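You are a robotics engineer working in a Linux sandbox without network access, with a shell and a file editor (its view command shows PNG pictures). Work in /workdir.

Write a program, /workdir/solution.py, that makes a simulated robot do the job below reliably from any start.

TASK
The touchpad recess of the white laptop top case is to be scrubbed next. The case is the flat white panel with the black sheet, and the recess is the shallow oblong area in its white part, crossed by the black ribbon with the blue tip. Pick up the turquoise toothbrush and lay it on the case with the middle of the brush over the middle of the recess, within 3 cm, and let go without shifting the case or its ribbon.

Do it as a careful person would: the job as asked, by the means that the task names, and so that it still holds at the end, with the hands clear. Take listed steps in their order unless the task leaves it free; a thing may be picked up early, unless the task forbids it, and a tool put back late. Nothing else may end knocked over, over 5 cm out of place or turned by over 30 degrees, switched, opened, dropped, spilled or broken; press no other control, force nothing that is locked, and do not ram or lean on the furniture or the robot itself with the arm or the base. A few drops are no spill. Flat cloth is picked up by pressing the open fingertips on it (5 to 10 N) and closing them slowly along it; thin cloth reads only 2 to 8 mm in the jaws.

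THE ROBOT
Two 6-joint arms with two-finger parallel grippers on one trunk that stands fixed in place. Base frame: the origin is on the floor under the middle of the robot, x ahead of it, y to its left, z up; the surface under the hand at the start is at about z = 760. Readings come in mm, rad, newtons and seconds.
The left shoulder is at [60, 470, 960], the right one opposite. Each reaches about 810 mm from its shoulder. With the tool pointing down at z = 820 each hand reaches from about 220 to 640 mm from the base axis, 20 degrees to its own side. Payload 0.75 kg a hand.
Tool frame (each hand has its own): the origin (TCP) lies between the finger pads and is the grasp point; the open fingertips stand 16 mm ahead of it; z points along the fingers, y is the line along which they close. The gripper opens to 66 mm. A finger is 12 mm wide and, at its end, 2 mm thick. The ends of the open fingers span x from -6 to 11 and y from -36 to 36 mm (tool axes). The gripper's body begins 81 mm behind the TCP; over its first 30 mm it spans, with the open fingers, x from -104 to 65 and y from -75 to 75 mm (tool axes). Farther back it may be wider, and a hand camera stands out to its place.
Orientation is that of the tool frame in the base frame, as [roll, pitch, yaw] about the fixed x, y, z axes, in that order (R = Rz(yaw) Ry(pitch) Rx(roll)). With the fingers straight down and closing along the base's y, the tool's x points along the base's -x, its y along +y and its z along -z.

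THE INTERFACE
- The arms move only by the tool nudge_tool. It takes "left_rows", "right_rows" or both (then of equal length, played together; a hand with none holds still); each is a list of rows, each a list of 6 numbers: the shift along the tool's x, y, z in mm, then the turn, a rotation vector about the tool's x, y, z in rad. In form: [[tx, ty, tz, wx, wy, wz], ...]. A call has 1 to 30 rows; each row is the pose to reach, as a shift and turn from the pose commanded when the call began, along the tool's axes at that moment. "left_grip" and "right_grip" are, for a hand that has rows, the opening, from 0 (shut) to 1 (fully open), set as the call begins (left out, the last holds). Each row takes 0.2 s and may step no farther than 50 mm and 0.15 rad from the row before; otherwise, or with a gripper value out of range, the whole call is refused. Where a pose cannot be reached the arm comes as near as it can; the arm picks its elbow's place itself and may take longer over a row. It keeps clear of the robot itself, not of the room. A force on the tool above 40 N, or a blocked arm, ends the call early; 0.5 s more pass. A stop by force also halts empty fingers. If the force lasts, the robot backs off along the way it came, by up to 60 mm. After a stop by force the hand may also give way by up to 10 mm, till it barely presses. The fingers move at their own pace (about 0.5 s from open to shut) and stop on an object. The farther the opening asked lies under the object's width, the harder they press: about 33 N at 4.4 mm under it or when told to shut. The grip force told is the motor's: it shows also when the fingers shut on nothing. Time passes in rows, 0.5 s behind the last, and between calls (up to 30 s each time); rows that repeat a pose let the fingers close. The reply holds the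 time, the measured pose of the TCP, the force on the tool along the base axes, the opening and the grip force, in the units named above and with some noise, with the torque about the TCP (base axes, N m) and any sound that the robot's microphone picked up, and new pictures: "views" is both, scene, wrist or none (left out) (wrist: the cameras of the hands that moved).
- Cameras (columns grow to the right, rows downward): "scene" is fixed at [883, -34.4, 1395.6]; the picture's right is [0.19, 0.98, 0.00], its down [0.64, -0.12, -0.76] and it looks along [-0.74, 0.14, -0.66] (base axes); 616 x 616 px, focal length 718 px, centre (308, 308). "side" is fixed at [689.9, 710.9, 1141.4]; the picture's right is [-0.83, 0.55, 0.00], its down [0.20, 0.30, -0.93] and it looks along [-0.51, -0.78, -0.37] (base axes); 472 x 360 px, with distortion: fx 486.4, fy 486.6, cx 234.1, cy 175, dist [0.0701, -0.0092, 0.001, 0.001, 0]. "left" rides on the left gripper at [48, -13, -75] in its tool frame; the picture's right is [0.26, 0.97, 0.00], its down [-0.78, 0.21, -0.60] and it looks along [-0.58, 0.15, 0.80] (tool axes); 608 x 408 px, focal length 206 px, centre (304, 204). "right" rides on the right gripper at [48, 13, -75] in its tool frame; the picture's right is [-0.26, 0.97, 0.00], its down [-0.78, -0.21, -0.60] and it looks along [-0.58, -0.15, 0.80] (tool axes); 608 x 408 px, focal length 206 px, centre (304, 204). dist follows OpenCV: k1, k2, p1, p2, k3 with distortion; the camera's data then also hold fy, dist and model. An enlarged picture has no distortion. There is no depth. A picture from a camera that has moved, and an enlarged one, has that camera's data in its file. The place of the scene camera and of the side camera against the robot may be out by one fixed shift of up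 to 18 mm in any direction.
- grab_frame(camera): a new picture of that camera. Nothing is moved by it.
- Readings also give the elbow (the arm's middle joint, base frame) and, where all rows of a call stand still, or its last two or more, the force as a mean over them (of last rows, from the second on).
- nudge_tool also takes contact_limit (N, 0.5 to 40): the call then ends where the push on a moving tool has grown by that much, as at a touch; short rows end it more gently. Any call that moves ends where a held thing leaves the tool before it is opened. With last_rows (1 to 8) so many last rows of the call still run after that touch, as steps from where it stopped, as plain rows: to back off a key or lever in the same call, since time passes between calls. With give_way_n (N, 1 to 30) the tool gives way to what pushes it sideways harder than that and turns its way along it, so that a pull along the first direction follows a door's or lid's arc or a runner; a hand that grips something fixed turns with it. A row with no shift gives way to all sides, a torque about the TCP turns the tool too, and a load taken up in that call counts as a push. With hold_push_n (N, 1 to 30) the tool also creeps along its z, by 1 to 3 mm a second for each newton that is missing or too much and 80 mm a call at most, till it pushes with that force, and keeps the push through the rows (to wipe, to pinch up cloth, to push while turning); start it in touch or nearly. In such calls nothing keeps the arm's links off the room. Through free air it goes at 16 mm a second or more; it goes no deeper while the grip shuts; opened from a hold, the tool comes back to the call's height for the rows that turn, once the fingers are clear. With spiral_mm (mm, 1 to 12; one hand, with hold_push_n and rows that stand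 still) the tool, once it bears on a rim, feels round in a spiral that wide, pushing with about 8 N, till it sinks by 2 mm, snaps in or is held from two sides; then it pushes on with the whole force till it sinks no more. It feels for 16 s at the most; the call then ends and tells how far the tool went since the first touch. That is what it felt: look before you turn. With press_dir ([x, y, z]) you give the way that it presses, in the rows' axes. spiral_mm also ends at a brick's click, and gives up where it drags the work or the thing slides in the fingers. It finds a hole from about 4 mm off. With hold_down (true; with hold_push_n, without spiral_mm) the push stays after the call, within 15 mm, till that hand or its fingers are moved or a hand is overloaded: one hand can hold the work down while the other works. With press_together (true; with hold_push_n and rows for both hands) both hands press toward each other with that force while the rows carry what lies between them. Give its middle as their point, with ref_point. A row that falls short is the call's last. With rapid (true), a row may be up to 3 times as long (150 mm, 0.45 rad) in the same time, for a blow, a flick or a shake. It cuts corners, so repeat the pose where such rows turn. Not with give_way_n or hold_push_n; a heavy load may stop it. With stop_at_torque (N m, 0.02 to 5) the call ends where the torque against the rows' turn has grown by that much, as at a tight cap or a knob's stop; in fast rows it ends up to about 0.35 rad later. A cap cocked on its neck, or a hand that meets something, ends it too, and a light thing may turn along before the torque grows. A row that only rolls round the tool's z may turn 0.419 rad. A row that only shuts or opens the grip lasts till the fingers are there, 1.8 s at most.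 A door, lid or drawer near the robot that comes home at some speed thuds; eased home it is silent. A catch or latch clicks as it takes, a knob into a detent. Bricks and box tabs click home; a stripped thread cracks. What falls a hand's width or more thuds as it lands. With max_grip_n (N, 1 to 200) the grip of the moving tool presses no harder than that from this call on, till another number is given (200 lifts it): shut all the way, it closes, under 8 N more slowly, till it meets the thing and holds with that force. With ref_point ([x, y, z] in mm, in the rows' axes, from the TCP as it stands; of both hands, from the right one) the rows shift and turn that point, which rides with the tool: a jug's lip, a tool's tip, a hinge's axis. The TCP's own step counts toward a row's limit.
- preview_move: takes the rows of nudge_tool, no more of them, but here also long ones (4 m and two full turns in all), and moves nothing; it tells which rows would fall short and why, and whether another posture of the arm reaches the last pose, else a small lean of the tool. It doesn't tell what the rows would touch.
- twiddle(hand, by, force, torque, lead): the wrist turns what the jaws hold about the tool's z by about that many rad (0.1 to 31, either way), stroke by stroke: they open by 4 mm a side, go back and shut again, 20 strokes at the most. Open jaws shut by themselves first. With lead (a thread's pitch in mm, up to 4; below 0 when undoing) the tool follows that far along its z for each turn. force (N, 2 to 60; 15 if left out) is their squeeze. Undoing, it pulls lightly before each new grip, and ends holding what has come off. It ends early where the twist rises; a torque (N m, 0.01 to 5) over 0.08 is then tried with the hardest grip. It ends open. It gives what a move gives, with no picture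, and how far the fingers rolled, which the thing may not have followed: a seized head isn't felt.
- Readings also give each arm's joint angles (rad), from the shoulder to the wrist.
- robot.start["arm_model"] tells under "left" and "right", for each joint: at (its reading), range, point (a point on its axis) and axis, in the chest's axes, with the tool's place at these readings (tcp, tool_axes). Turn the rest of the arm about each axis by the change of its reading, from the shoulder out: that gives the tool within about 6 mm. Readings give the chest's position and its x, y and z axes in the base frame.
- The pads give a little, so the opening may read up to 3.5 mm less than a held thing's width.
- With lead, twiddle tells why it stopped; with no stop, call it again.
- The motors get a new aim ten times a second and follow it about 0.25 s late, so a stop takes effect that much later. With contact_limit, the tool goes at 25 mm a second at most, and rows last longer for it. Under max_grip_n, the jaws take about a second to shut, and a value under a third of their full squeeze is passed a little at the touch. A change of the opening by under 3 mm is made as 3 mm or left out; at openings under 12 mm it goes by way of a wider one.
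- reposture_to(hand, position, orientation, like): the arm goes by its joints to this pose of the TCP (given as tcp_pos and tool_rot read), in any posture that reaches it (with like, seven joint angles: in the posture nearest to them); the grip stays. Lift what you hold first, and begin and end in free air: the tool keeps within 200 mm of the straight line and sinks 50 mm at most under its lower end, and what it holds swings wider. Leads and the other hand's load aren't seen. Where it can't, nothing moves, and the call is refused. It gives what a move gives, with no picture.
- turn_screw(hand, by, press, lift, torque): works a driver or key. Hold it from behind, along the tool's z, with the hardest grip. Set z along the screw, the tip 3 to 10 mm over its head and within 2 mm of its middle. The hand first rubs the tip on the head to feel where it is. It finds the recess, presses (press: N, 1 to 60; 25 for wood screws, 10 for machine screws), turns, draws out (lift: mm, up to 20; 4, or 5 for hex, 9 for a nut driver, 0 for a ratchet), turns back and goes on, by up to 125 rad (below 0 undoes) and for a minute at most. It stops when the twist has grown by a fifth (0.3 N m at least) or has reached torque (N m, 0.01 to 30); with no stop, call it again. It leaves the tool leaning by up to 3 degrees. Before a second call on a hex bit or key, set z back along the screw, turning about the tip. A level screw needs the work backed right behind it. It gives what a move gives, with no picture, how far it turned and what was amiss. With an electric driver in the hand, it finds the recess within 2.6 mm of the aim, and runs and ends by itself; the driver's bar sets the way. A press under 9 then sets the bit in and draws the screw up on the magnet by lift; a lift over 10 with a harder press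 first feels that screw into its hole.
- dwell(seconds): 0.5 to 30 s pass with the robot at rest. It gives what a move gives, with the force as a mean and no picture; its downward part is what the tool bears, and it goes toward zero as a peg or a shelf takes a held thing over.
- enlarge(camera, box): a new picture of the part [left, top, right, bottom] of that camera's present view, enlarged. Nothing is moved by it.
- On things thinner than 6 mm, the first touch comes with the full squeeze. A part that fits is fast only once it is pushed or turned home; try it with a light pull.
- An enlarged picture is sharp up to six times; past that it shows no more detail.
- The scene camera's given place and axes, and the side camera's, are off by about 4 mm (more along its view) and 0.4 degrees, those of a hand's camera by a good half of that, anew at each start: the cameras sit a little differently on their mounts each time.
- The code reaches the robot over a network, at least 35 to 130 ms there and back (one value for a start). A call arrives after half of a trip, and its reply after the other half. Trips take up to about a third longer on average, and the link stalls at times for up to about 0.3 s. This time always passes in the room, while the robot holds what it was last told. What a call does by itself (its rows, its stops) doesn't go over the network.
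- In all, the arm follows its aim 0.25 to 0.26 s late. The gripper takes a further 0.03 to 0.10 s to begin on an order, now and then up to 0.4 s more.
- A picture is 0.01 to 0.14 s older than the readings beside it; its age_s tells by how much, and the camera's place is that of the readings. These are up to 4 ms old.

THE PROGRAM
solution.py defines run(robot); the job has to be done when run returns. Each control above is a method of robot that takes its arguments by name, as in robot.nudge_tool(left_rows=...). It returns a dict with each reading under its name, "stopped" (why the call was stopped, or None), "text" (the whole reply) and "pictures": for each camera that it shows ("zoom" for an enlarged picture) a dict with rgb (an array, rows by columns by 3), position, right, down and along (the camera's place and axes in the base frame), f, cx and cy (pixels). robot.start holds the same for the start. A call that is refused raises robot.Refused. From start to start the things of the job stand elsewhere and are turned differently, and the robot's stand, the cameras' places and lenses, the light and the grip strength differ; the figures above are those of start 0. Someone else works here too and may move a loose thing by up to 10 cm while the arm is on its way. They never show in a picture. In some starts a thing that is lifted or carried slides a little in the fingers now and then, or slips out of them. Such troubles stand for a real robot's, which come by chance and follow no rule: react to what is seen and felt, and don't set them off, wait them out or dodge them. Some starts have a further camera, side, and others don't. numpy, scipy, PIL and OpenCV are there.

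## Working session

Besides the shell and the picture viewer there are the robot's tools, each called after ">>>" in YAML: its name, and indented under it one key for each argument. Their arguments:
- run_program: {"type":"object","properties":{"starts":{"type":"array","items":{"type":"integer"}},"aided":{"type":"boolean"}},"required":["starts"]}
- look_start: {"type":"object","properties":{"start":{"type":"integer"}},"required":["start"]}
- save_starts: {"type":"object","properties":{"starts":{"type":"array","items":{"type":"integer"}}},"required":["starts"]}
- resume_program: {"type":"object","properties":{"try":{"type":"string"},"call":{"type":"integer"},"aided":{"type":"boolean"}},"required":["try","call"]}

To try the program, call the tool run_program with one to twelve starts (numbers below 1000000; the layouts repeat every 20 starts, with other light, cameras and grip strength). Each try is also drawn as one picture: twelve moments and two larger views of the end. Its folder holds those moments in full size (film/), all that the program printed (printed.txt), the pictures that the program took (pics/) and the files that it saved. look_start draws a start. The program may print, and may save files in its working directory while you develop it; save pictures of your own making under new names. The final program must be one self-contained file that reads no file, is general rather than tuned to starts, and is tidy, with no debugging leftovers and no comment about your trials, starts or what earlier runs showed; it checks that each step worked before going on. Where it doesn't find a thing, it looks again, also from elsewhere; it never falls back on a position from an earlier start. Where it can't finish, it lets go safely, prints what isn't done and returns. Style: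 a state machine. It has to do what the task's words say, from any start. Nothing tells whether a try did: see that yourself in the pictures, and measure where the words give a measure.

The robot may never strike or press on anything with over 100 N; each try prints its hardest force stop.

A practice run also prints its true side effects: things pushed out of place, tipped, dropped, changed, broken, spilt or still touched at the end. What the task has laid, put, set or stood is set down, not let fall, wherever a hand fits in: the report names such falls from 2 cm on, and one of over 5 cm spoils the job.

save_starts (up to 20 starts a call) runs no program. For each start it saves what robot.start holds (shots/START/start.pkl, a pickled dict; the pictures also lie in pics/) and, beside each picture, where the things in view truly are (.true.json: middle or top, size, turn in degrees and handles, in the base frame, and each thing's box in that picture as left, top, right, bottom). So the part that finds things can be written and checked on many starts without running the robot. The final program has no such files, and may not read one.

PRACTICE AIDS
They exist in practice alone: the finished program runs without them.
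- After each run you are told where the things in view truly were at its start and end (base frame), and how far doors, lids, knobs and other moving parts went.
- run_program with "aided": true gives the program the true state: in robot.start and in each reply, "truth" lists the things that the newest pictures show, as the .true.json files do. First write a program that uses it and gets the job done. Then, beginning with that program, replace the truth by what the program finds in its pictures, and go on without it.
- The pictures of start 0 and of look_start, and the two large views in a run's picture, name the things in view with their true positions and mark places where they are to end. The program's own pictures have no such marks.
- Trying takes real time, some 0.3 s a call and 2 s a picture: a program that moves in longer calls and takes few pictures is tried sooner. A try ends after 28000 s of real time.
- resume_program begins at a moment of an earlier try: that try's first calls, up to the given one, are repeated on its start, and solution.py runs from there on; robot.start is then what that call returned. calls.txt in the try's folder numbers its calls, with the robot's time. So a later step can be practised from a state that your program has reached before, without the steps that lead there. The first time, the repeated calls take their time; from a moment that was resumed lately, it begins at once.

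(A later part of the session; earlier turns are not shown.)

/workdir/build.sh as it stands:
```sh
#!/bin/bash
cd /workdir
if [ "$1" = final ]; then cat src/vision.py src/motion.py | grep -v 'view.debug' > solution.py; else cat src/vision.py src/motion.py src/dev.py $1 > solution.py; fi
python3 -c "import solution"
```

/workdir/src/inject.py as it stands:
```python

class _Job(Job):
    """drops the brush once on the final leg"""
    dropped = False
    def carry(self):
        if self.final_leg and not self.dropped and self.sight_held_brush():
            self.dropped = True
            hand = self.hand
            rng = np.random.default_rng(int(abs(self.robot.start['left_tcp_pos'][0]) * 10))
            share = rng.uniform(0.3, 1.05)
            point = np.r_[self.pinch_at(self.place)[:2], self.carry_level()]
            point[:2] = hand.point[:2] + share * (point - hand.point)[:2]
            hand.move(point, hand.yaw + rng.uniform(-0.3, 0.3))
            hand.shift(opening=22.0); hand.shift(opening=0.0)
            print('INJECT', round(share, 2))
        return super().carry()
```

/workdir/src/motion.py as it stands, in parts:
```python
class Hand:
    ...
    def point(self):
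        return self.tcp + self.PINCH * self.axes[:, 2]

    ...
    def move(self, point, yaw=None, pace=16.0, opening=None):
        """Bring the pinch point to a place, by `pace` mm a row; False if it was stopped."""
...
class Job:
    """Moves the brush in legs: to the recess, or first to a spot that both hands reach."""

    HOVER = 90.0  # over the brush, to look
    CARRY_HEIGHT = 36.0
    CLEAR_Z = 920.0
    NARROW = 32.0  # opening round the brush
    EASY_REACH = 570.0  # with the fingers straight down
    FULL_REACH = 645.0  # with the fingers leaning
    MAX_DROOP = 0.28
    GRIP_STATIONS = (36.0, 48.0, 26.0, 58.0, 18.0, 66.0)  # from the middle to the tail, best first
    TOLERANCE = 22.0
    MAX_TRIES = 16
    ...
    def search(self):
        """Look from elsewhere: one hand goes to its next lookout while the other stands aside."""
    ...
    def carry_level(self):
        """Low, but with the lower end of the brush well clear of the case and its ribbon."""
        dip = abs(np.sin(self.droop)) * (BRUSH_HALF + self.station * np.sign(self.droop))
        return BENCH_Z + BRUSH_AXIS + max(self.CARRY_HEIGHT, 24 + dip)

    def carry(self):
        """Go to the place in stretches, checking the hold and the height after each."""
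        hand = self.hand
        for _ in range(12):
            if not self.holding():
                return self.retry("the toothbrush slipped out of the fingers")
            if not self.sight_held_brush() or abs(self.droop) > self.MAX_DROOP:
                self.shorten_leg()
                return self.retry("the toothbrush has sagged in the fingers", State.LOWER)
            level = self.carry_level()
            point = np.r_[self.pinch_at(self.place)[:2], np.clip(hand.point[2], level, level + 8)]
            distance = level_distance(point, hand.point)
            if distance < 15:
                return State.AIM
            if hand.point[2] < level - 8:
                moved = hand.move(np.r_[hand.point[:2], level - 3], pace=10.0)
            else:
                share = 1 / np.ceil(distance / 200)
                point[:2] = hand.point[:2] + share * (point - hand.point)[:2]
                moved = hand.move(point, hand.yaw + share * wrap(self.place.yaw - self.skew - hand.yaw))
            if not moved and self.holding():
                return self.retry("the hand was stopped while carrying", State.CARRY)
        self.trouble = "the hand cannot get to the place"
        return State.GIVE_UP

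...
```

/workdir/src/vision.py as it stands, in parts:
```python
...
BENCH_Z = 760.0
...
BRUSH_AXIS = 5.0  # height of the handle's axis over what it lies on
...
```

```bash
cd /workdir && grep -v '^  ' runs/010_start3/trace.txt; sed -n '/SURVEY>APPROACH r/,$p' runs/010_start3/trace.txt | head -130
```

```text
SURVEY>APPROACH l t0 pt[ 378  259 1022] tilt[ 1 -1] B[385 274]90 m0.97 C[ 457 -123  770]-0 m0.93 P[326 -36]90 |true [378, 271, 768] -90 0 K[496, -99] R[380, -104, 766]
APPROACH>ALIGN l t11 pt[383 308 855] tilt[ 1 -1] C[ 455 -125  768]1 m0.78 |true [378, 271, 768] -90 0
ALIGN>GRIP l t16 pt[378 303 772] tilt[ 1 -1] B[378 268]91 m0.99 |true [378, 271, 768] -90 0
GRIP>CARRY l t32 pt[378 304 801] tilt[ 1 -1] s38 dr0/3 sk0 gh2.1 o14.7 |true [378, 271, 801] -90 2
CARRY>AIM l t39 pt[328  -2 800] tilt[ 1 -1] s32 dr3/3 sk1 gh2.1 o14.1 |true [329, -27, 800] -91 2
AIM>LOWER l t39 pt[328  -2 800] tilt[ 1 -1] C[ 447 -125  770]2 m0.70 P[326 -36]90 |true [329, -27, 800] -91 2
LOWER>RELEASE l t53 pt[327  -7 767] tilt[ 1 -1] s32 dr3/3 sk0 gh2.1 o14.1 |true [328, -32, 768] -91 0
RELEASE>WITHDRAW l t55 pt[327  -6 767] tilt[ 1 -1] |true [328, -32, 768] -91 0
WITHDRAW>SURVEY l t59 pt[328  -9 856] tilt[ 1 -1] |true [328, -32, 768] -91 0
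SURVEY>APPROACH r t59 pt[ 285 -297  985] tilt[5 1] B[334 -31]89 m0.99 C[ 457 -123  770]-0 m0.94 P[ 457 -123]90 |true [328, -32, 768] -91 0 K[496, -99] R[380, -104, 766]
APPROACH>ALIGN r t69 pt[335   1 853] tilt[4 1] C[ 448 -128  767]-1 m0.94 |true [328, -32, 768] -91 0
ALIGN>WITHDRAW r t71 pt[334   0 815] tilt[4 1] B[315  25]88 m0.98 |true [311, 25, 768] -91 0
WITHDRAW>SURVEY r t72 pt[335   4 862] tilt[4 1] |true [311, 25, 768] -91 0
SURVEY>APPROACH l t72 pt[ 280  294 1000] tilt[ 1 -1] B[313  13]88 m0.90 C[ 457 -123  770]-0 m0.92 P[326 -36]90 |true [311, 25, 768] -91 0 K[496, -99] R[380, -104, 766]
APPROACH>ALIGN l t83 pt[314  55 849] tilt[ 0 -2] C[ 449 -121  766]-0 m0.76 |true [311, 25, 768] -91 0
ALIGN>GRIP l t89 pt[310  57 773] tilt[ 0 -2] B[309  21]89 m0.99 |true [311, 25, 768] -91 0
GRIP>CARRY l t107 pt[311  59 799] tilt[ 0 -2] s37 dr0/3 sk0 gh3.6 o14.7 |true [311, 27, 797] -92 3
CARRY>AIM l t109 pt[324   7 796] tilt[ 0 -2] s37 dr0/3 sk0 gh3.6 o14.7 |true [325, -26, 795] -92 1
AIM>LOWER l t109 pt[324   6 796] tilt[ 1 -1] C[ 447 -124  770]2 m0.66 P[326 -36]90 |true [325, -26, 795] -92 1
LOWER>RELEASE l t125 pt[327  -2 767] tilt[ 1 -1] s37 dr0/3 sk0 gh3.6 o14.7 |true [328, -34, 768] -92 0
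RELEASE>WITHDRAW l t127 pt[327  -1 767] tilt[ 1 -1] |true [328, -34, 768] -92 0
WITHDRAW>SURVEY l t130 pt[328  -3 856] tilt[ 1 -1] |true [328, -34, 768] -92 0
SURVEY>APPROACH r t130 pt[ 280 -298  993] tilt[4 2] B[334 -33]89 m0.99 C[ 457 -123  770]-0 m0.92 P[ 457 -123]90 |true [328, -34, 768] -92 0 K[496, -99] R[380, -104, 766]
APPROACH>ALIGN r t140 pt[335  -2 852] tilt[4 1] C[ 448 -128  767]-1 m0.94 |true [328, -34, 768] -92 0
ALIGN>GRIP r t146 pt[332  -5 773] tilt[4 1] B[331 -42]88 m0.98 |true [328, -34, 768] -92 0
GRIP>CARRY r t162 pt[331  -5 802] tilt[4 1] s38 dr0/6 sk-1 gh6.9 o14.5 |true [329, -35, 795] -92 4
CARRY>AIM r t166 pt[452 -86 799] tilt[4 1] s37 dr6/6 sk-1 gh6.9 o14.5 |true [451, -116, 791] -89 6
AIM>LOWER r t166 pt[451 -86 799] tilt[4 0] C[ 465 -136  765]2 m0.89 P[ 465 -136]92 |true [451, -116, 791] -89 6
LOWER>RELEASE r t187 pt[467 -98 778] tilt[4 1] s37 dr6/6 sk-1 gh6.9 o14.5 |true [469, -128, 774] -86 1
RELEASE>WITHDRAW r t188 pt[467 -99 778] tilt[4 1] |true [470, -128, 774] -86 5
WITHDRAW>SURVEY r t192 pt[468 -98 851] tilt[4 1] |true [470, -128, 774] -86 5
SURVEY>CLEAR r t192 pt[468 -98 851] tilt[4 2] B[ 472 -133]95 m0.98 C[ 468 -134  766]4 m0.91 P[ 468 -136]93 |true [470, -128, 774] -86 5 K[511, -102] R[396, -114, 768]
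CLEAR>SURVEY r t199 pt[ 286 -297  998] tilt[4 2] |true [470, -128, 774] -86 5
SURVEY>FINISH r t199 pt[ 286 -297  998] tilt[4 2] B[ 478 -130]95 m0.97 C[ 473 -128  769]3 m0.96 P[ 468 -136]93 |true [470, -128, 774] -86 5 K[511, -102] R[396, -114, 768]
FINISH>END r t199 pt[ 286 -297  998] tilt[4 2] |true [470, -128, 774] -86 5
SURVEY>APPROACH r t59 pt[ 285 -297  985] tilt[5 1] B[334 -31]89 m0.99 C[ 457 -123  770]-0 m0.94 P[ 457 -123]90 |true [328, -32, 768] -91 0 K[496, -99] R[380, -104, 766]
  APPROACH l t62.8 at [ 281.3  292.5 1011.2] r284 lag 3.0 -2.8 F [9.9, -10.6, 3.0] o 65.9 
  APPROACH r t67.4 at [326.9 -42.1 882. ] r504 lag -1.6 5.3 F [-12.6, -18.3, -1.5] o 65.9 
  APPROACH r t68.8 at [334.7   0.4 864.2] r545 lag 0.1 5.2 F [-13.5, -23.3, -1.6] o 65.9 
APPROACH>ALIGN r t69 pt[335   1 853] tilt[4 1] C[ 448 -128  767]-1 m0.94 |true [328, -32, 768] -91 0
  ALIGN    r t70.8 at [333.9   0.3 825.6] r544 lag 3.9 9.8 F [4.1, 6.1, 5.8] o 65.9 
ALIGN>WITHDRAW r t71 pt[334   0 815] tilt[4 1] B[315  25]88 m0.98 |true [311, 25, 768] -91 0
  WITHDRAW r t72.4 at [334.7   3.9 872.6] r548 lag -2.7 -12.3 F [-5.0, -9.6, -7.0] o 65.9 
WITHDRAW>SURVEY r t72 pt[335   4 862] tilt[4 1] |true [311, 25, 768] -91 0
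SURVEY>APPROACH l t72 pt[ 280  294 1000] tilt[ 1 -1] B[313  13]88 m0.90 C[ 457 -123  770]-0 m0.92 P[326 -36]90 |true [311, 25, 768] -91 0 K[496, -99] R[380, -104, 766]
  APPROACH r t78.6 at [ 291.4 -241.6  981. ] r325 lag 2.9 -1.7 F [10.6, 9.8, 1.4] o 65.9 
  APPROACH r t80.5 at [ 281.9 -295.1 1003. ] r282 lag 2.4 -0.3 F [11.4, 8.8, 2.6] o 65.9 
  APPROACH l t83.3 at [313.9  54.9 859.8] r487 lag -0.9 0.8 F [-8.7, 18.4, -0.6] o 65.9 
APPROACH>ALIGN l t83 pt[314  55 849] tilt[ 0 -2] C[ 449 -121  766]-0 m0.76 |true [311, 25, 768] -91 0
  ALIGN    l t85.3 at [311.4  54.6 826.8] r486 lag 3.0 6.6 F [2.2, -4.2, 5.8] o 65.9 
  ALIGN    l t87.1 at [309.7  57.4 801.4] r482 lag 3.3 7.0 F [2.7, -5.4, 4.7] o 31.9 
  ALIGN    l t88.7 at [310.1  56.8 783.5] r483 lag 3.5 6.5 F [0.6, -2.0, 5.2] o 31.9 
ALIGN>GRIP l t89 pt[310  57 773] tilt[ 0 -2] B[309  21]89 m0.99 |true [311, 25, 768] -91 0
  GRIP     l t90.0 at [310.2  56.9 781.3] r483 lag 3.5 6.3 F [0.2, -2.4, 6.4] o 31.9 
  GRIP     l t91.3 at [310.2  56.9 779.1] r483 lag 3.5 6.1 F [0.3, -0.3, 5.8] o 31.9 
  GRIP     l t92.5 at [310.2  57.4 777.3] r483 lag 3.1 6.3 F [0.1, -1.6, 5.3] o 31.9 
  GRIP     l t93.7 at [310.4  57.1 776. ] r483 lag 3.4 7.0 F [0.3, -0.9, 9.6] o 32.1 
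  GRIP     l t95.0 at [310.5  57.1 776. ] r483 lag 3.5 9.0 F [-0.8, 1.6, 12.3] o 32.1 
  GRIP     l t95.8 at [310.5  57.1 776. ] r483 lag 3.5 3.3 F [-1.9, -0.1, 3.4] o 32.1 
  GRIP     l t96.6 at [310.4  57.6 776.1] r482 lag 1.1 -1.6 F [1.4, -0.7, 0.1] o 32.1 
  GRIP     l t97.4 at [310.3  58.4 776.2] r482 lag -0.4 -3.5 F [2.8, -5.7, -0.4] o 31.9 
  GRIP     l t98.2 at [310.3  58.4 776.2] r482 lag -1.1 -5.5 F [1.2, -2.0, -2.9] o 31.9 
  GRIP     l t99.0 at [310.4  58.4 776.3] r482 lag -1.8 -7.4 F [5.6, -10.3, -4.0] o 31.9 
  GRIP     l t99.9 at [310.3  58.6 776.4] r482 lag -2.8 -9.3 F [0.2, 0.3, -5.5] o 31.9 
  GRIP     l t100.7 at [310.6  58.6 776.5] r482 lag -3.3 -11.2 F [3.9, -7.5, -5.5] o 31.9 
  GRIP     l t101.5 at [310.   58.2 776.7] r482 lag -4.0 -13.0 F [4.8, -10.8, -7.1] o 31.9 
  GRIP     l t102.3 at [309.9  58.4 777. ] r481 lag -5.0 -14.7 F [1.1, -2.9, -8.4] o 31.9 
  GRIP     l t103.2 at [309.9  58.  778.4] r482 lag -5.3 -15.4 F [6.0, -9.7, -8.6] o 31.9 
  GRIP     l t105.2 at [310.6  58.  779.6] r482 lag -4.9 -14.2 F [7.6, -12.1, -1.5] o 14.7 
  GRIP     l t107.3 at [311.   58.8 810.2] r482 lag -6.6 -17.3 F [-0.4, 1.0, -8.7] o 14.7 
GRIP>CARRY l t107 pt[311  59 799] tilt[ 0 -2] s37 dr0/3 sk0 gh3.6 o14.7 |true [311, 27, 797] -92 3
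  CARRY    l t109.4 at [324.3   6.6 806.8] r533 lag -1.6 1.8 F [-12.1, 21.4, 2.0] o 14.7 
CARRY>AIM l t109 pt[324   7 796] tilt[ 0 -2] s37 dr0/3 sk0 gh3.6 o14.7 |true [325, -26, 795] -92 1
AIM>LOWER l t109 pt[324   6 796] tilt[ 1 -1] C[ 447 -124  770]2 m0.66 P[326 -36]90 |true [325, -26, 795] -92 1
  LOWER    l t111.4 at [325.8   1.9 799.8] r538 lag -1.4 2.0 F [-11.7, 23.2, 0.7] o 14.7 
  LOWER    l t113.1 at [326.    1.  787.6] r539 lag -1.3 3.0 F [-8.1, 14.7, 4.2] o 14.7 
  LOWER    l t114.3 at [326.    0.4 786.5] r540 lag -0.8 3.4 F [-6.1, 12.6, 3.8] o 14.7 
  LOWER    l t115.5 at [325.7   0.2 785.1] r540 lag -0.8 3.5 F [-7.3, 15.4, 4.8] o 14.7 
  LOWER    l t116.8 at [325.6   0.2 783.2] r540 lag -0.8 3.1 F [-8.9, 15.9, 3.7] o 14.7 
  LOWER    l t118.0 at [325.9  -0.3 782.6] r540 lag -0.2 4.0 F [-5.1, 12.0, 4.3] o 14.7 
  LOWER    l t119.2 at [325.9  -0.5 781.2] r540 lag -0.1 4.1 F [-8.6, 15.8, 4.4] o 14.7 
  LOWER    l t120.4 at [326.   -0.8 779.7] r541 lag 0.2 4.1 F [-8.3, 15.2, 4.0] o 14.7 
  LOWER    l t121.7 at [326.5  -1.5 779.2] r542 lag 1.1 5.1 F [-4.2, 6.2, 5.0] o 14.7 
  LOWER    l t122.9 at [326.5  -1.5 778.4] r542 lag 1.1 5.8 F [-6.2, 12.0, 5.9] o 14.7 
  LOWER    l t124.1 at [326.6  -1.7 778.4] r542 lag 1.3 7.3 F [-7.0, 11.8, 7.3] o 14.7 
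  LOWER    l t125.0 at [326.7  -1.8 778.4] r542 lag 1.5 1.1 F [-2.4, 4.3, 1.8] o 14.7 
LOWER>RELEASE l t125 pt[327  -2 767] tilt[ 1 -1] s37 dr0/3 sk0 gh3.6 o14.7 |true [328, -34, 768] -92 0
  RELEASE  l t126.6 at [327.   -1.3 778.1] r542 lag 1.2 0.8 F [2.4, -4.0, 3.0] o 27.7 
RELEASE>WITHDRAW l t127 pt[327  -1 767] tilt[ 1 -1] |true [328, -34, 768] -92 0
  WITHDRAW l t128.4 at [326.9  -0.3 806.6] r541 lag -6.9 -23.2 F [-1.1, 2.9, -8.4] o 27.7 
  WITHDRAW l t130.2 at [328.4  -3.  867. ] r544 lag -4.8 -22.2 F [-0.8, 3.5, -9.0] o 65.7 
WITHDRAW>SURVEY l t130 pt[328  -3 856] tilt[ 1 -1] |true [328, -34, 768] -92 0
SURVEY>APPROACH r t130 pt[ 280 -298  993] tilt[4 2] B[334 -33]89 m0.99 C[ 457 -123  770]-0 m0.92 P[ 457 -123]90 |true [328, -34, 768] -92 0 K[496, -99] R[380, -104, 766]
  APPROACH l t134.3 at [ 280.6  293.5 1011. ] r282 lag 1.5 -2.2 F [11.3, -7.8, 2.0] o 65.7 
  APPROACH r t138.9 at [327.  -43.5 883.1] r503 lag -0.7 5.3 F [-11.2, -17.6, -1.5] o 65.9 
  APPROACH r t140.3 at [334.5  -1.6 863.4] r543 lag 0.0 4.4 F [-14.2, -22.9, -2.2] o 65.9 
APPROACH>ALIGN r t140 pt[335  -2 852] tilt[4 1] C[ 448 -128  767]-1 m0.94 |true [328, -34, 768] -92 0
  ALIGN    r t142.3 at [334.2  -1.6 826.6] r543 lag 4.5 10.0 F [4.8, 5.5, 5.5] o 65.9 
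  ALIGN    r t144.1 at [331.7  -5.7 800.7] r538 lag 4.5 9.7 F [4.5, 6.2, 5.3] o 31.9 
  ALIGN    r t145.6 at [332.2  -5.4 783.8] r538 lag 4.5 9.5 F [2.5, 4.0, 4.5] o 31.9 
ALIGN>GRIP r t146 pt[332  -5 773] tilt[4 1] B[331 -42]88 m0.98 |true [328, -34, 768] -92 0
  GRIP     r t147.0 at [332.1  -5.3 781.3] r538 lag 4.6 9.0 F [2.0, 3.3, 4.8] o 31.9 
  GRIP     r t148.2 at [332.   -5.6 779. ] r538 lag 4.2 8.7 F [1.0, 0.8, 4.1] o 31.9 
  GRIP     r t149.5 at [332.1  -5.4 778.3] r538 lag 4.5 10.0 F [2.5, 3.8, 7.1] o 31.9 
  GRIP     r t150.3 at [332.1  -5.4 778.3] r538 lag 4.5 5.7 F [6.1, 9.2, 3.1] o 31.9 
  GRIP     r t151.1 at [330.9  -7.4 778.2] r536 lag 0.4 0.6 F [3.8, 4.7, 1.5] o 31.9 
  GRIP     r t151.9 at [330.7  -7.3 778.2] r536 lag -0.3 -1.4 F [-3.2, -4.1, -1.5] o 31.9 
  GRIP     r t152.8 at [331.   -6.8 778.4] r537 lag -0.4 -3.2 F [4.2, 6.3, -1.8] o 31.9 
  GRIP     r t153.6 at [330.9  -7.  778.4] r536 lag -1.2 -5.2 F [-1.1, -2.6, -2.6] o 31.9 
  GRIP     r t154.4 at [330.3  -7.8 778.6] r535 lag -2.9 -7.0 F [-0.6, -0.8, -2.9] o 31.9 
  GRIP     r t155.2 at [331.1  -6.5 778.7] r537 lag -2.0 -8.9 F [1.0, 3.0, -4.1] o 31.9 
  GRIP     r t156.1 at [331.1  -6.6 778.8] r537 lag -2.7 -10.8 F [10.9, 16.5, -5.7] o 31.9 
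  GRIP     r t156.9 at [330.7  -7.3 778.8] r536 lag -4.2 -12.8 F [2.5, 3.6, -6.8] o 31.9 
  GRIP     r t157.7 at [330.8  -7.4 779.1] r536 lag -4.8 -14.5 F [0.2, 1.2, -7.4] o 31.9 
  GRIP     r t158.6 at [331.8  -5.1 782.5] r538 lag -3.0 -13.1 F [12.8, 22.5, -6.6] o 31.9 
  GRIP     r t160.5 at [331.6  -5.6 782.9] r538 lag -3.5 -12.7 F [0.9, 1.9, 0.2] o 14.5 
  GRIP     r t162.4 at [331.1  -5.1 812.8] r538 lag -6.0 -17.8 F [-2.6, -4.3, -8.3] o 14.5 
GRIP>CARRY r t162 pt[331  -5 802] tilt[4 1] s38 dr0/6 sk-1 gh6.9 o14.5 |true [329, -35, 795] -92 4
  CARRY    r t165.8 at [451.5 -86.2 810.2] r548 lag 0.2 4.4 F [-20.1, -18.0, 0.5] o 14.5 
CARRY>AIM r t166 pt[452 -86 799] tilt[4 1] s37 dr6/6 sk-1 gh6.9 o14.5 |true [451, -116, 791] -89 6
AIM>LOWER r t166 pt[451 -86 799] tilt[4 0] C[ 465 -136  765]2 m0.89 P[ 465 -136]92 |true [451, -116, 791] -89 6
  LOWER    r t168.3 at [464.6 -98.6 803.5] r549 lag 0.4 -2.0 F [13.3, 11.0, -0.3] o 14.5 
  LOWER    r t170.0 at [464.9 -99.9 803.6] r548 lag -0.6 4.7 F [-20.3, -16.7, 1.1] o 14.5 
  LOWER    r t171.2 at [465.2 -99.7 802.2] r549 lag -0.2 4.8 F [-16.0, -13.9, 2.0] o 14.5 
  LOWER    r t172.4 at [465.3 -99.7 801.7] r549 lag -0.2 5.8 F [-12.9, -12.2, 2.4] o 14.5 
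  LOWER    r t173.7 at [465.5 -99.5 800.7] r549 lag 0.1 6.3 F [-9.9, -7.3, 3.1] o 14.5 
  LOWER    r t174.9 at [465.5 -99.6 799.2] r549 lag 0.1 6.3 F [-12.6, -9.4, 4.7] o 14.5 
  LOWER    r t176.1 at [466.2 -99.5 798.1] r550 lag 0.6 6.7 F [-10.1, -7.6, 4.2] o 14.5 
  LOWER    r t177.3 at [466.8 -98.6 797.3] r551 lag 1.7 7.4 F [-3.9, -2.5, 4.5] o 14.5 
  LOWER    r t178.6 at [466.5 -99.4 794.9] r550 lag 0.9 6.5 F [-11.8, -10.6, 3.8] o 14.5 
  LOWER    r t179.8 at [467.  -99.1 794.6] r551 lag 1.5 7.7 F [-6.5, -5.1, 4.1] o 14.5 
  LOWER    r t181.0 at [466.6 -99.1 792.5] r550 lag 1.2 7.1 F [-6.7, -6.0, 4.7] o 14.5 
  LOWER    r t182.2 at [466.9 -98.8 791.1] r551 lag 1.6 7.2 F [-5.7, -4.6, 4.5] o 14.5 
  LOWER    r t183.5 at [467.  -98.9 789.7] r551 lag 1.6 7.3 F [-7.2, -5.8, 4.9] o 14.5 
  LOWER    r t184.7 at [467.2 -98.8 789.2] r551 lag 1.8 8.3 F [-7.7, -5.2, 6.7] o 14.5 
  LOWER    r t185.9 at [467.2 -98.7 789.2] r551 lag 1.9 9.8 F [-7.9, -6.4, 7.5] o 14.5 
  LOWER    r t186.8 at [467.2 -98.6 789.3] r551 lag 2.0 4.4 F [-13.2, -9.8, 1.7] o 14.5 
LOWER>RELEASE r t187 pt[467 -98 778] tilt[4 1] s37 dr6/6 sk-1 gh6.9 o14.5 |true [469, -128, 774] -86 1
  RELEASE  r t188.4 at [467.2 -98.7 789.2] r551 lag 1.9 4.3 F [-5.8, -4.7, 2.0] o 27.3 
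RELEASE>WITHDRAW r t188 pt[467 -99 778] tilt[4 1] |true [470, -128, 774] -86 5
  WITHDRAW r t190.0 at [467.  -98.4 814.1] r551 lag -6.1 -16.2 F [-5.4, -5.1, -6.7] o 27.3 
  WITHDRAW r t191.8 at [468.1 -97.9 862.4] r552 lag -5.0 -19.8 F [-4.6, -3.1, -8.4] o 65.9 
WITHDRAW>SURVEY r t192 pt[468 -98 851] tilt[4 1] |true [470, -128, 774] -86 5
SURVEY>CLEAR r t192 pt[468 -98 851] tilt[4 2] B[ 472 -133]95 m0.98 C[ 468 -134  766]4 m0.91 P[ 468 -136]93 |true [470, -128, 774] -86 5 K[511, -102] R[396, -114, 768]
  CLEAR    r t197.8 at [ 311.8 -269.2  991.4] r322 lag 1.8 -1.9 F [11.5, 9.5, 2.8] o 65.9 
  CLEAR    r t199.3 at [ 286.3 -297.2 1009.4] r285 lag 1.6 -1.4 F [11.3, 9.6, 2.8] o 65.9 
CLEAR>SURVEY r t199 pt[ 286 -297  998] tilt[4 2] |true [470, -128, 774] -86 5
SURVEY>FINISH r t199 pt[ 286 -297  998] tilt[4 2] B[ 478 -130]95 m0.97 C[ 473 -128  769]3 m0.96 P[ 468 -136]93 |true [470, -128, 774] -86 5 K[511, -102] R[396, -114, 768]
FINISH>END r t199 pt[ 286 -297  998] tilt[4 2] |true [470, -128, 774] -86 5
```

```bash
cd /workdir && grep -h -E '^(GRIP>CARRY|CARRY>AIM)' runs/00[5-9]*/trace.txt runs/010*/trace.txt | python3 -c "
import sys,re,numpy as np
rows=[]
for l in sys.stdin:
    m=re.search(r'true \[(\d+), (-?\d+), (\d+)\] (-?\d+) (\d+)',l)
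    if not m: continue
    z,t=int(m[3]),int(m[5])
    if t>45: continue
    rows.append((round(z-8-82*np.sin(np.radians(t))-773),t,l[:11]))
rows.sort(); print(rows[:40]); print(sorted(r[1] for r in rows)[-25:], len(rows))
"; cat runs/010_start3/calls.txt | sed -n '140,150p'; ls runs/010_start3/film
```

```text
[(-15, 2, 'GRIP>CARRY '), (-15, 16, 'GRIP>CARRY '), (-14, 12, 'GRIP>CARRY '), (-13, 0, 'GRIP>CARRY '), (-6, 10, 'GRIP>CARRY '), (1, 6, 'CARRY>AIM r'), (4, 6, 'CARRY>AIM l'), (4, 6, 'CARRY>AIM l'), (4, 6, 'CARRY>AIM l'), (5, 1, 'CARRY>AIM r'), (5, 6, 'CARRY>AIM l'), (5, 6, 'CARRY>AIM l'), (5, 6, 'CARRY>AIM l'), (5, 6, 'CARRY>AIM l'), (5, 6, 'CARRY>AIM l'), (5, 6, 'CARRY>AIM l'), (5, 6, 'CARRY>AIM l'), (5, 6, 'CARRY>AIM l'), (6, 4, 'CARRY>AIM l'), (6, 6, 'CARRY>AIM l'), (7, 1, 'CARRY>AIM r'), (7, 6, 'CARRY>AIM l'), (7, 6, 'CARRY>AIM l'), (8, 3, 'GRIP>CARRY '), (8, 4, 'CARRY>AIM l'), (8, 4, 'CARRY>AIM l'), (8, 4, 'CARRY>AIM r'), (8, 4, 'GRIP>CARRY '), (8, 5, 'CARRY>AIM l'), (8, 5, 'CARRY>AIM l'), (8, 5, 'CARRY>AIM l'), (8, 5, 'CARRY>AIM l'), (8, 5, 'CARRY>AIM l'), (8, 5, 'CARRY>AIM l'), (8, 5, 'CARRY>AIM l'), (8, 5, 'CARRY>AIM l'), (8, 5, 'CARRY>AIM l'), (8, 5, 'CARRY>AIM l'), (8, 5, 'CARRY>AIM l'), (8, 5, 'CARRY>AIM l')]
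[6, 6, 6, 6, 6, 6, 6, 6, 6, 6, 6, 6, 6, 6, 6, 6, 6, 6, 6, 6, 6, 6, 10, 12, 16] 335
140 158.7 s grab_frame
141 160.5 s nudge_tool
142 160.7 s grab_frame
143 162.4 s nudge_tool
144 162.6 s grab_frame
145 165.8 s nudge_tool
146 165.9 s grab_frame
147 168.3 s nudge_tool
148 168.4 s grab_frame
149 170.0 s nudge_tool
150 171.2 s nudge_tool
00_0s.png
01_13s.png
02_30s.png
03_46s.png
04_59s.png
05_79s.png
06_97s.png
07_116s.png
08_130s.png
09_155s.png
10_185s.png
11_200s.png
```

```bash
cd /workdir && python3 - <<'E'
p='src/motion.py'; s=open(p).read()
def rep(a,b):
    global s
    assert s.count(a)==1,(s.count(a),a)
    s=s.replace(a,b)
rep("CARRY_HEIGHT = 36.0","CARRY_HEIGHT = 45.0")
rep("        return BENCH_Z + BRUSH_AXIS + max(self.CARRY_HEIGHT, 24 + dip)\n",
    "        return BENCH_Z + BRUSH_AXIS + self.grip_height + max(self.CARRY_HEIGHT, 36 + dip)\n")
rep("np.clip(hand.point[2], level, level + 8)]","np.clip(hand.point[2], level, level + 5)]")
rep('''            if hand.point[2] < level - 8:
                moved = hand.move(np.r_[hand.point[:2], level - 3], pace=10.0)
''','''            if hand.point[2] < level - 6:
                moved = hand.move(np.r_[hand.point[:2], level], pace=10.0)
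''')
open(p,'w').write(s)
E
./build.sh src/inject.py; cat t_lag.py
```

```text
import re,glob,sys,numpy as np
rows=[]
for d in sorted(sum([glob.glob('runs/'+p+'*') for p in sys.argv[1:]],[])):
    if d.endswith('006_start3'): continue
    out={}
    for l in open(d+'/trace.txt'):
        m=re.match(r'  (\w+)\s+(\w) t\S+ at \[\s*(\S+)\s+(\S+)\s+(\S+?)\s*\] r(\d+) lag (\S+) (\S+)',l)
        if not m: continue
        st,h=m[1],m[2]; z=float(m[5])-11; r=int(m[6]); lo,lz=float(m[7]),float(m[8])
        if st=='CARRY': out.setdefault(h+'z',[]).append(int(z))
        if st=='WITHDRAW' and r>450: out.setdefault(h+'up',[]).append(lz-(11-0.055*r))
        if st=='ALIGN' and r>450: out.setdefault(h+'dn',[]).append(lz-7)
    print(d[5:],out.get('lz',[])[:5],out.get('rz',[])[:4],{k:round(float(np.median(v))) for k,v in out.items() if k[1]!='z'})
```

>>> run_program:
  starts: [3,14,16,13,17,31]
  aided: true

```text
start 3: the program ran to its end; ended at 187 s after 179 calls; force stops 0; side effects: none; picture: runs/011_start3/film.png
truly, at the start (base frame, mm): old toothbrush middle [378.0, 271.0, 768.0], turned -90.0 degrees; touchpad recess top [448.0, -121.0, 767.0], turned -90.0 degrees; keyboard ribbon middle [431.0, -116.0, 769.0], its own corners [[380.0, -104.0, 766.0], [380.0, -128.0, 766.0], [483.0, -128.0, 768.0], [483.0, -104.0, 768.0]], 100% lying open; laptop top case middle [496.0, -99.0, 767.0], turned -90.0 degrees; touchpad bracket middle [648.0, 102.0, 762.0], turned -94.0 degrees; screw tray middle [713.0, 310.0, 776.0], turned -109.0 degrees
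truly, at the end (base frame, mm): old toothbrush middle [447.0, -126.0, 773.0], turned -90.0 degrees; touchpad recess top [445.0, -121.0, 767.0], turned -90.0 degrees; keyboard ribbon middle [429.0, -115.0, 768.0], its own corners [[377.0, -103.0, 769.0], [377.0, -127.0, 769.0], [480.0, -127.0, 768.0], [480.0, -103.0, 768.0]], 100% lying open; laptop top case middle [493.0, -98.0, 767.0], turned -90.0 degrees; laptop fan middle [599.0, -348.0, 772.0], turned to -0.0 degrees (shut 0.0, open 360.0); opened laptop middle [617.0, -443.0, 769.0], turned -100.0 degrees; hard drive middle [654.0, -382.0, 778.0], turned -78.0 degrees
truly, parts that move: laptop fan turns from 0 (shut) to 360 (open) degrees: -0 at the start, -0 to -0 on the way, -0 at the end; third tower drawer slides from 0 (shut) to 95 (open) mm: 0 at the start, 0 to 0 on the way, 0 at the end; fourth tower drawer slides from 0 (shut) to 95 (open) mm: 0 at the start, 0 to 0 on the way, 0 at the end; second tower drawer slides from 0 (shut) to 95 (open) mm: 56 at the start, 56 to 56 on the way, 56 at the end
Trying again: the toothbrush is no longer under the hand.
INJECT 0.68
Trying again: the toothbrush slipped out of the fingers.
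The right hand was stopped: stopped in row 6 (right hand): the held thing left the tool; the commanded pose is now the measured one
Trying again: the toothbrush slipped out of the fingers.
The brush's middle lies 10 mm from the middle of the recess.
The brush's middle lies 8 mm from the middle of the recess.
Done: the toothbrush lies over the touchpad recess, and the hands are clear.

start 14: the program ran to its end; ended at 151 s after 143 calls; force stops 0; side effects: none; picture: runs/011_start14/film.png
truly, at the start (base frame, mm): old toothbrush middle [308.0, 159.0, 768.0], turned -90.0 degrees; touchpad recess top [398.0, -171.0, 767.0], turned -90.0 degrees; keyboard ribbon middle [381.0, -166.0, 769.0], its own corners [[330.0, -154.0, 766.0], [330.0, -178.0, 766.0], [433.0, -178.0, 768.0], [433.0, -154.0, 768.0]], 100% lying open; laptop top case middle [446.0, -149.0, 767.0], turned -90.0 degrees; touchpad bracket middle [598.0, 52.0, 762.0], turned -94.0 degrees; hard drive middle [604.0, -432.0, 778.0], turned -78.0 degrees; red precision screwdriver middle [691.0, -221.0, 769.0], turned 86.0 degrees; opened laptop middle [567.0, -493.0, 769.0], turned -100.0 degrees; woven work mat middle [723.0, -100.0, 761.0], turned -92.0 degrees; orange precision screwdriver middle [709.0, -276.0, 768.0], turned 99.0 degrees
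truly, at the end (base frame, mm): old toothbrush middle [398.0, -176.0, 773.0], turned -91.0 degrees; touchpad recess top [398.0, -171.0, 767.0], turned -90.0 degrees; keyboard ribbon middle [381.0, -165.0, 768.0], its own corners [[330.0, -153.0, 768.0], [330.0, -177.0, 768.0], [433.0, -178.0, 768.0], [433.0, -154.0, 768.0]], 100% lying open; laptop top case middle [446.0, -149.0, 767.0], turned -90.0 degrees; laptop fan middle [549.0, -398.0, 772.0], turned to -0.0 degrees (shut 0.0, open 360.0); opened laptop middle [567.0, -493.0, 769.0], turned -100.0 degrees; hard drive middle [604.0, -432.0, 778.0], turned -78.0 degrees
truly, parts that move: laptop fan turns from 0 (shut) to 360 (open) degrees: -0 at the start, -0 to -0 on the way, -0 at the end
INJECT 0.57
Trying again: the toothbrush slipped out of the fingers.
The brush's middle lies 7 mm from the middle of the recess.
The brush's middle lies 7 mm from the middle of the recess.
Done: the toothbrush lies over the touchpad recess, and the hands are clear.

start 16: the program ran to its end; ended at 145 s after 143 calls; force stops 0; side effects: none; picture: runs/011_start16/film.png
truly, at the start (base frame, mm): old toothbrush middle [289.0, 158.0, 768.0], turned -90.0 degrees; touchpad recess top [398.0, -121.0, 767.0], turned -90.0 degrees; keyboard ribbon middle [381.0, -116.0, 769.0], its own corners [[330.0, -104.0, 766.0], [330.0, -128.0, 766.0], [433.0, -128.0, 768.0], [433.0, -104.0, 768.0]], 100% lying open; laptop top case middle [446.0, -99.0, 767.0], turned -90.0 degrees; touchpad bracket middle [598.0, 102.0, 762.0], turned -94.0 degrees; screw tray middle [663.0, 310.0, 776.0], turned -109.0 degrees; buzzer disc middle [704.0, 266.0, 765.0], turned -91.0 degrees; coin cell middle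 [691.0, 373.0, 766.0], turned -90.0 degrees; memory module middle [790.0, 270.0, 868.0], turned -93.0 degrees; pink pry tool middle [769.0, 245.0, 774.0], turned -90.0 degrees; fourth tower drawer middle [815.0, 263.0, 920.0], slid to 0.0 (shut 0.0, open 95.0); memory module middle [815.0, 270.0, 915.0], turned -85.0 degrees; antistatic wrap middle [822.0, 231.0, 993.0], its own corners [[770.0, 320.0, 1005.0], [733.0, 187.0, 961.0], [872.0, 169.0, 933.0], [908.0, 293.0, 995.0]], 70% lying open; drawer tower middle [815.0, 262.0, 881.0], turned -90.0 degrees; third tower drawer middle [815.0, 263.0, 873.0], slid to 0.0 (shut 0.0, open 95.0); desoldering pump middle [814.0, 189.0, 840.0], turned -167.0 degrees
truly, at the end (base frame, mm): old toothbrush middle [396.0, -127.0, 773.0], turned -91.0 degrees; touchpad recess top [394.0, -123.0, 767.0], turned -93.0 degrees; keyboard ribbon middle [378.0, -117.0, 768.0], its own corners [[328.0, -102.0, 764.0], [327.0, -126.0, 764.0], [428.0, -131.0, 768.0], [430.0, -107.0, 768.0]], 100% lying open; laptop top case middle [443.0, -103.0, 767.0], turned -93.0 degrees; laptop fan middle [549.0, -348.0, 772.0], turned to -0.0 degrees (shut 0.0, open 360.0); opened laptop middle [567.0, -443.0, 769.0], turned -100.0 degrees; hard drive middle [604.0, -382.0, 778.0], turned -78.0 degrees
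truly, parts that move: fourth tower drawer slides from 0 (shut) to 95 (open) mm: 0 at the start, 0 to 0 on the way, 0 at the end; third tower drawer slides from 0 (shut) to 95 (open) mm: 0 at the start, 0 to 0 on the way, 0 at the end; laptop fan turns from 0 (shut) to 360 (open) degrees: -0 at the start, -0 to -0 on the way, -0 at the end; second tower drawer slides from 0 (shut) to 95 (open) mm: 56 at the start, 56 to 56 on the way, 56 at the end; bottom tower drawer slides from 0 (shut) to 95 (open) mm: 0 at the start, 0 to 0 on the way, 0 at the end; laptop lid turns from 0 (shut) to 130 (open) degrees: 108.5 at the start, 108.5 to 108.5 on the way, 108.5 at the end
Trying again: the toothbrush is not where it was.
Trying again: the toothbrush slipped out of the fingers.
INJECT 0.65
Trying again: the toothbrush slipped out of the fingers.
The brush's middle lies 8 mm from the middle of the recess.
The brush's middle lies 8 mm from the middle of the recess.
Done: the toothbrush lies over the touchpad recess, and the hands are clear.

start 13: the program ran to its end; ended at 470 s after 490 calls; force stops 0; side effects: old toothbrush was let fall 3 cm into its place; picture: runs/011_start13/film.png
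truly, at the start (base frame, mm): old toothbrush middle [288.0, 94.0, 768.0], turned -90.0 degrees; touchpad recess top [398.0, -121.0, 767.0], turned -90.0 degrees; keyboard ribbon middle [381.0, -116.0, 769.0], its own corners [[330.0, -104.0, 766.0], [330.0, -128.0, 766.0], [433.0, -128.0, 768.0], [433.0, -104.0, 768.0]], 100% lying open; laptop top case middle [446.0, -99.0, 767.0], turned -90.0 degrees; laptop fan middle [549.0, -348.0, 772.0], turned to -0.0 degrees (shut 0.0, open 360.0); touchpad bracket middle [598.0, 102.0, 762.0], turned -94.0 degrees; hard drive middle [604.0, -382.0, 778.0], turned -78.0 degrees; opened laptop middle [567.0, -443.0, 769.0], turned -100.0 degrees; red precision screwdriver middle [691.0, -171.0, 769.0], turned 86.0 degrees; screw tray middle [663.0, 310.0, 776.0], turned -109.0 degrees; orange precision screwdriver middle [709.0, -226.0, 768.0], turned 99.0 degrees; laptop lid middle [689.0, -465.0, 866.0], turned to 108.5 degrees (shut 0.0, open 130.0); card reader middle [707.0, -368.0, 767.0], turned -100.0 degrees; woven work mat middle [723.0, -50.0, 761.0], turned -92.0 degrees; memory module middle [790.0, 270.0, 868.0], turned -93.0 degrees; pink pry tool middle [769.0, 245.0, 774.0], turned -90.0 degrees
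truly, at the end (base frame, mm): old toothbrush middle [382.0, -115.0, 774.0], turned -77.0 degrees; touchpad recess top [398.0, -120.0, 767.0], turned -90.0 degrees; keyboard ribbon middle [381.0, -115.0, 768.0], its own corners [[331.0, -103.0, 775.0], [330.0, -127.0, 775.0], [433.0, -127.0, 768.0], [433.0, -103.0, 768.0]], 100% lying open; laptop top case middle [446.0, -98.0, 767.0], turned -90.0 degrees; laptop fan middle [549.0, -348.0, 772.0], turned to -0.0 degrees (shut 0.0, open 360.0); opened laptop middle [567.0, -443.0, 769.0], turned -100.0 degrees; hard drive middle [604.0, -382.0, 778.0], turned -78.0 degrees; touchpad bracket middle [598.0, 102.0, 762.0], turned -94.0 degrees
truly, parts that move: laptop fan turns from 0 (shut) to 360 (open) degrees: -0 at the start, -0 to -0 on the way, -0 at the end; laptop lid turns from 0 (shut) to 130 (open) degrees: 108.5 at the start, 108.5 to 108.5 on the way, 108.5 at the end; top tower drawer slides from 0 (shut) to 95 (open) mm: 0 at the start, 0 to 0 on the way, 0 at the end; fourth tower drawer slides from 0 (shut) to 95 (open) mm: 0 at the start, 0 to 0 on the way, 0 at the end
INJECT 0.82
Trying again: the toothbrush slipped out of the fingers.
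Trying again: the fingers shut without the toothbrush.
Trying again: the fingers shut without the toothbrush.
Trying again: the fingers shut without the toothbrush.
Trying again: the fingers shut without the toothbrush.
Trying again: the fingers shut without the toothbrush.
Trying again: the fingers shut without the toothbrush.
Trying again: the fingers shut without the toothbrush.
Trying again: the fingers shut without the toothbrush.
Trying again: the fingers shut without the toothbrush.
Trying again: the fingers shut without the toothbrush.
Trying again: the fingers shut without the toothbrush.
Trying again: the fingers shut without the toothbrush.
Trying again: the fingers shut without the toothbrush.
Trying again: the fingers shut without the toothbrush.
Not done: the toothbrush is not known to lie over the recess; it did not come to lie there in many tries.

start 17: the program ran to its end; ended at 186 s after 172 calls; force stops 0; side effects: none; picture: runs/011_start17/film.png
truly, at the start (base frame, mm): old toothbrush middle [329.0, 158.0, 768.0], turned -90.0 degrees; touchpad recess top [448.0, -171.0, 767.0], turned -90.0 degrees; keyboard ribbon middle [431.0, -166.0, 769.0], its own corners [[380.0, -154.0, 766.0], [380.0, -178.0, 766.0], [483.0, -178.0, 768.0], [483.0, -154.0, 768.0]], 100% lying open; laptop top case middle [496.0, -149.0, 767.0], turned -90.0 degrees; touchpad bracket middle [648.0, 52.0, 762.0], turned -94.0 degrees; screw tray middle [713.0, 260.0, 776.0], turned -109.0 degrees
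truly, at the end (base frame, mm): old toothbrush middle [454.0, -170.0, 774.0], turned -89.0 degrees; touchpad recess top [448.0, -171.0, 767.0], turned -90.0 degrees; keyboard ribbon middle [432.0, -166.0, 768.0], its own corners [[381.0, -154.0, 767.0], [381.0, -178.0, 768.0], [483.0, -178.0, 768.0], [483.0, -154.0, 768.0]], 100% lying open; laptop top case middle [496.0, -149.0, 767.0], turned -90.0 degrees; laptop fan middle [599.0, -398.0, 772.0], turned to -0.0 degrees (shut 0.0, open 360.0); opened laptop middle [617.0, -493.0, 769.0], turned -100.0 degrees
truly, parts that move: laptop fan turns from 0 (shut) to 360 (open) degrees: -0 at the start, -0 to -0 on the way, -0 at the end
INJECT 0.77
Trying again: the toothbrush slipped out of the fingers.
Trying again: the toothbrush has sagged in the fingers.
The right hand was stopped: stopped in row 1 (right hand): the held thing left the tool; the commanded pose is now the measured one
Trying again: the toothbrush slipped out of the fingers.
The brush's middle lies 6 mm from the middle of the recess.
The brush's middle lies 6 mm from the middle of the recess.
Done: the toothbrush lies over the touchpad recess, and the hands are clear.

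start 31: the program ran to its end; ended at 153 s after 149 calls; force stops 0; side effects: none; picture: runs/011_start31/film.png
truly, at the start (base frame, mm): old toothbrush middle [364.0, 227.0, 768.0], turned -90.0 degrees; touchpad recess top [398.0, -121.0, 767.0], turned -90.0 degrees; keyboard ribbon middle [381.0, -116.0, 769.0], its own corners [[330.0, -104.0, 766.0], [330.0, -128.0, 766.0], [433.0, -128.0, 768.0], [433.0, -104.0, 768.0]], 100% lying open; laptop top case middle [446.0, -99.0, 767.0], turned -90.0 degrees; touchpad bracket middle [598.0, 102.0, 762.0], turned -94.0 degrees; screw tray middle [663.0, 310.0, 776.0], turned -109.0 degrees; yellow warning plate middle [700.0, 292.0, 765.0], turned -132.0 degrees; coin cell middle [691.0, 373.0, 766.0], turned -90.0 degrees; memory module middle [790.0, 270.0, 868.0], turned -93.0 degrees; pink pry tool middle [769.0, 245.0, 774.0], turned -90.0 degrees; laptop fan middle [549.0, -348.0, 772.0], turned to -0.0 degrees (shut 0.0, open 360.0); top tower drawer middle [815.0, 265.0, 967.0], slid to 0.0 (shut 0.0, open 95.0); fourth tower drawer middle [815.0, 263.0, 920.0], slid to 0.0 (shut 0.0, open 95.0); memory module middle [815.0, 270.0, 915.0], turned -85.0 degrees; drawer tower middle [815.0, 262.0, 881.0], turned -90.0 degrees; antistatic wrap middle [822.0, 231.0, 993.0], its own corners [[770.0, 320.0, 1005.0], [733.0, 187.0, 961.0], [872.0, 169.0, 933.0], [908.0, 293.0, 995.0]], 70% lying open
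truly, at the end (base frame, mm): old toothbrush middle [407.0, -120.0, 773.0], turned -89.0 degrees; touchpad recess top [398.0, -121.0, 767.0], turned -90.0 degrees; keyboard ribbon middle [382.0, -116.0, 768.0], its own corners [[330.0, -104.0, 768.0], [330.0, -128.0, 768.0], [433.0, -128.0, 768.0], [433.0, -104.0, 768.0]], 100% lying open; laptop top case middle [446.0, -99.0, 767.0], turned -90.0 degrees; laptop fan middle [549.0, -348.0, 772.0], turned to -0.0 degrees (shut 0.0, open 360.0); opened laptop middle [567.0, -443.0, 769.0], turned -100.0 degrees; hard drive middle [604.0, -382.0, 778.0], turned -78.0 degrees
truly, parts that move: laptop fan turns from 0 (shut) to 360 (open) degrees: -0 at the start, -0 to -0 on the way, -0 at the end; top tower drawer slides from 0 (shut) to 95 (open) mm: 0 at the start, 0 to 0 on the way, 0 at the end; fourth tower drawer slides from 0 (shut) to 95 (open) mm: 0 at the start, 0 to 0 on the way, 0 at the end; laptop lid turns from 0 (shut) to 130 (open) degrees: 108.5 at the start, 108.5 to 108.5 on the way, 108.5 at the end; third tower drawer slides from 0 (shut) to 95 (open) mm: 0 at the start, 0 to 0 on the way, 0 at the end
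Trying again: the toothbrush is no longer under the hand.
INJECT 0.45
Trying again: the toothbrush slipped out of the fingers.
The brush's middle lies 10 mm from the middle of the recess.
The brush's middle lies 10 mm from the middle of the recess.
Done: the toothbrush lies over the touchpad recess, and the hands are clear.
```

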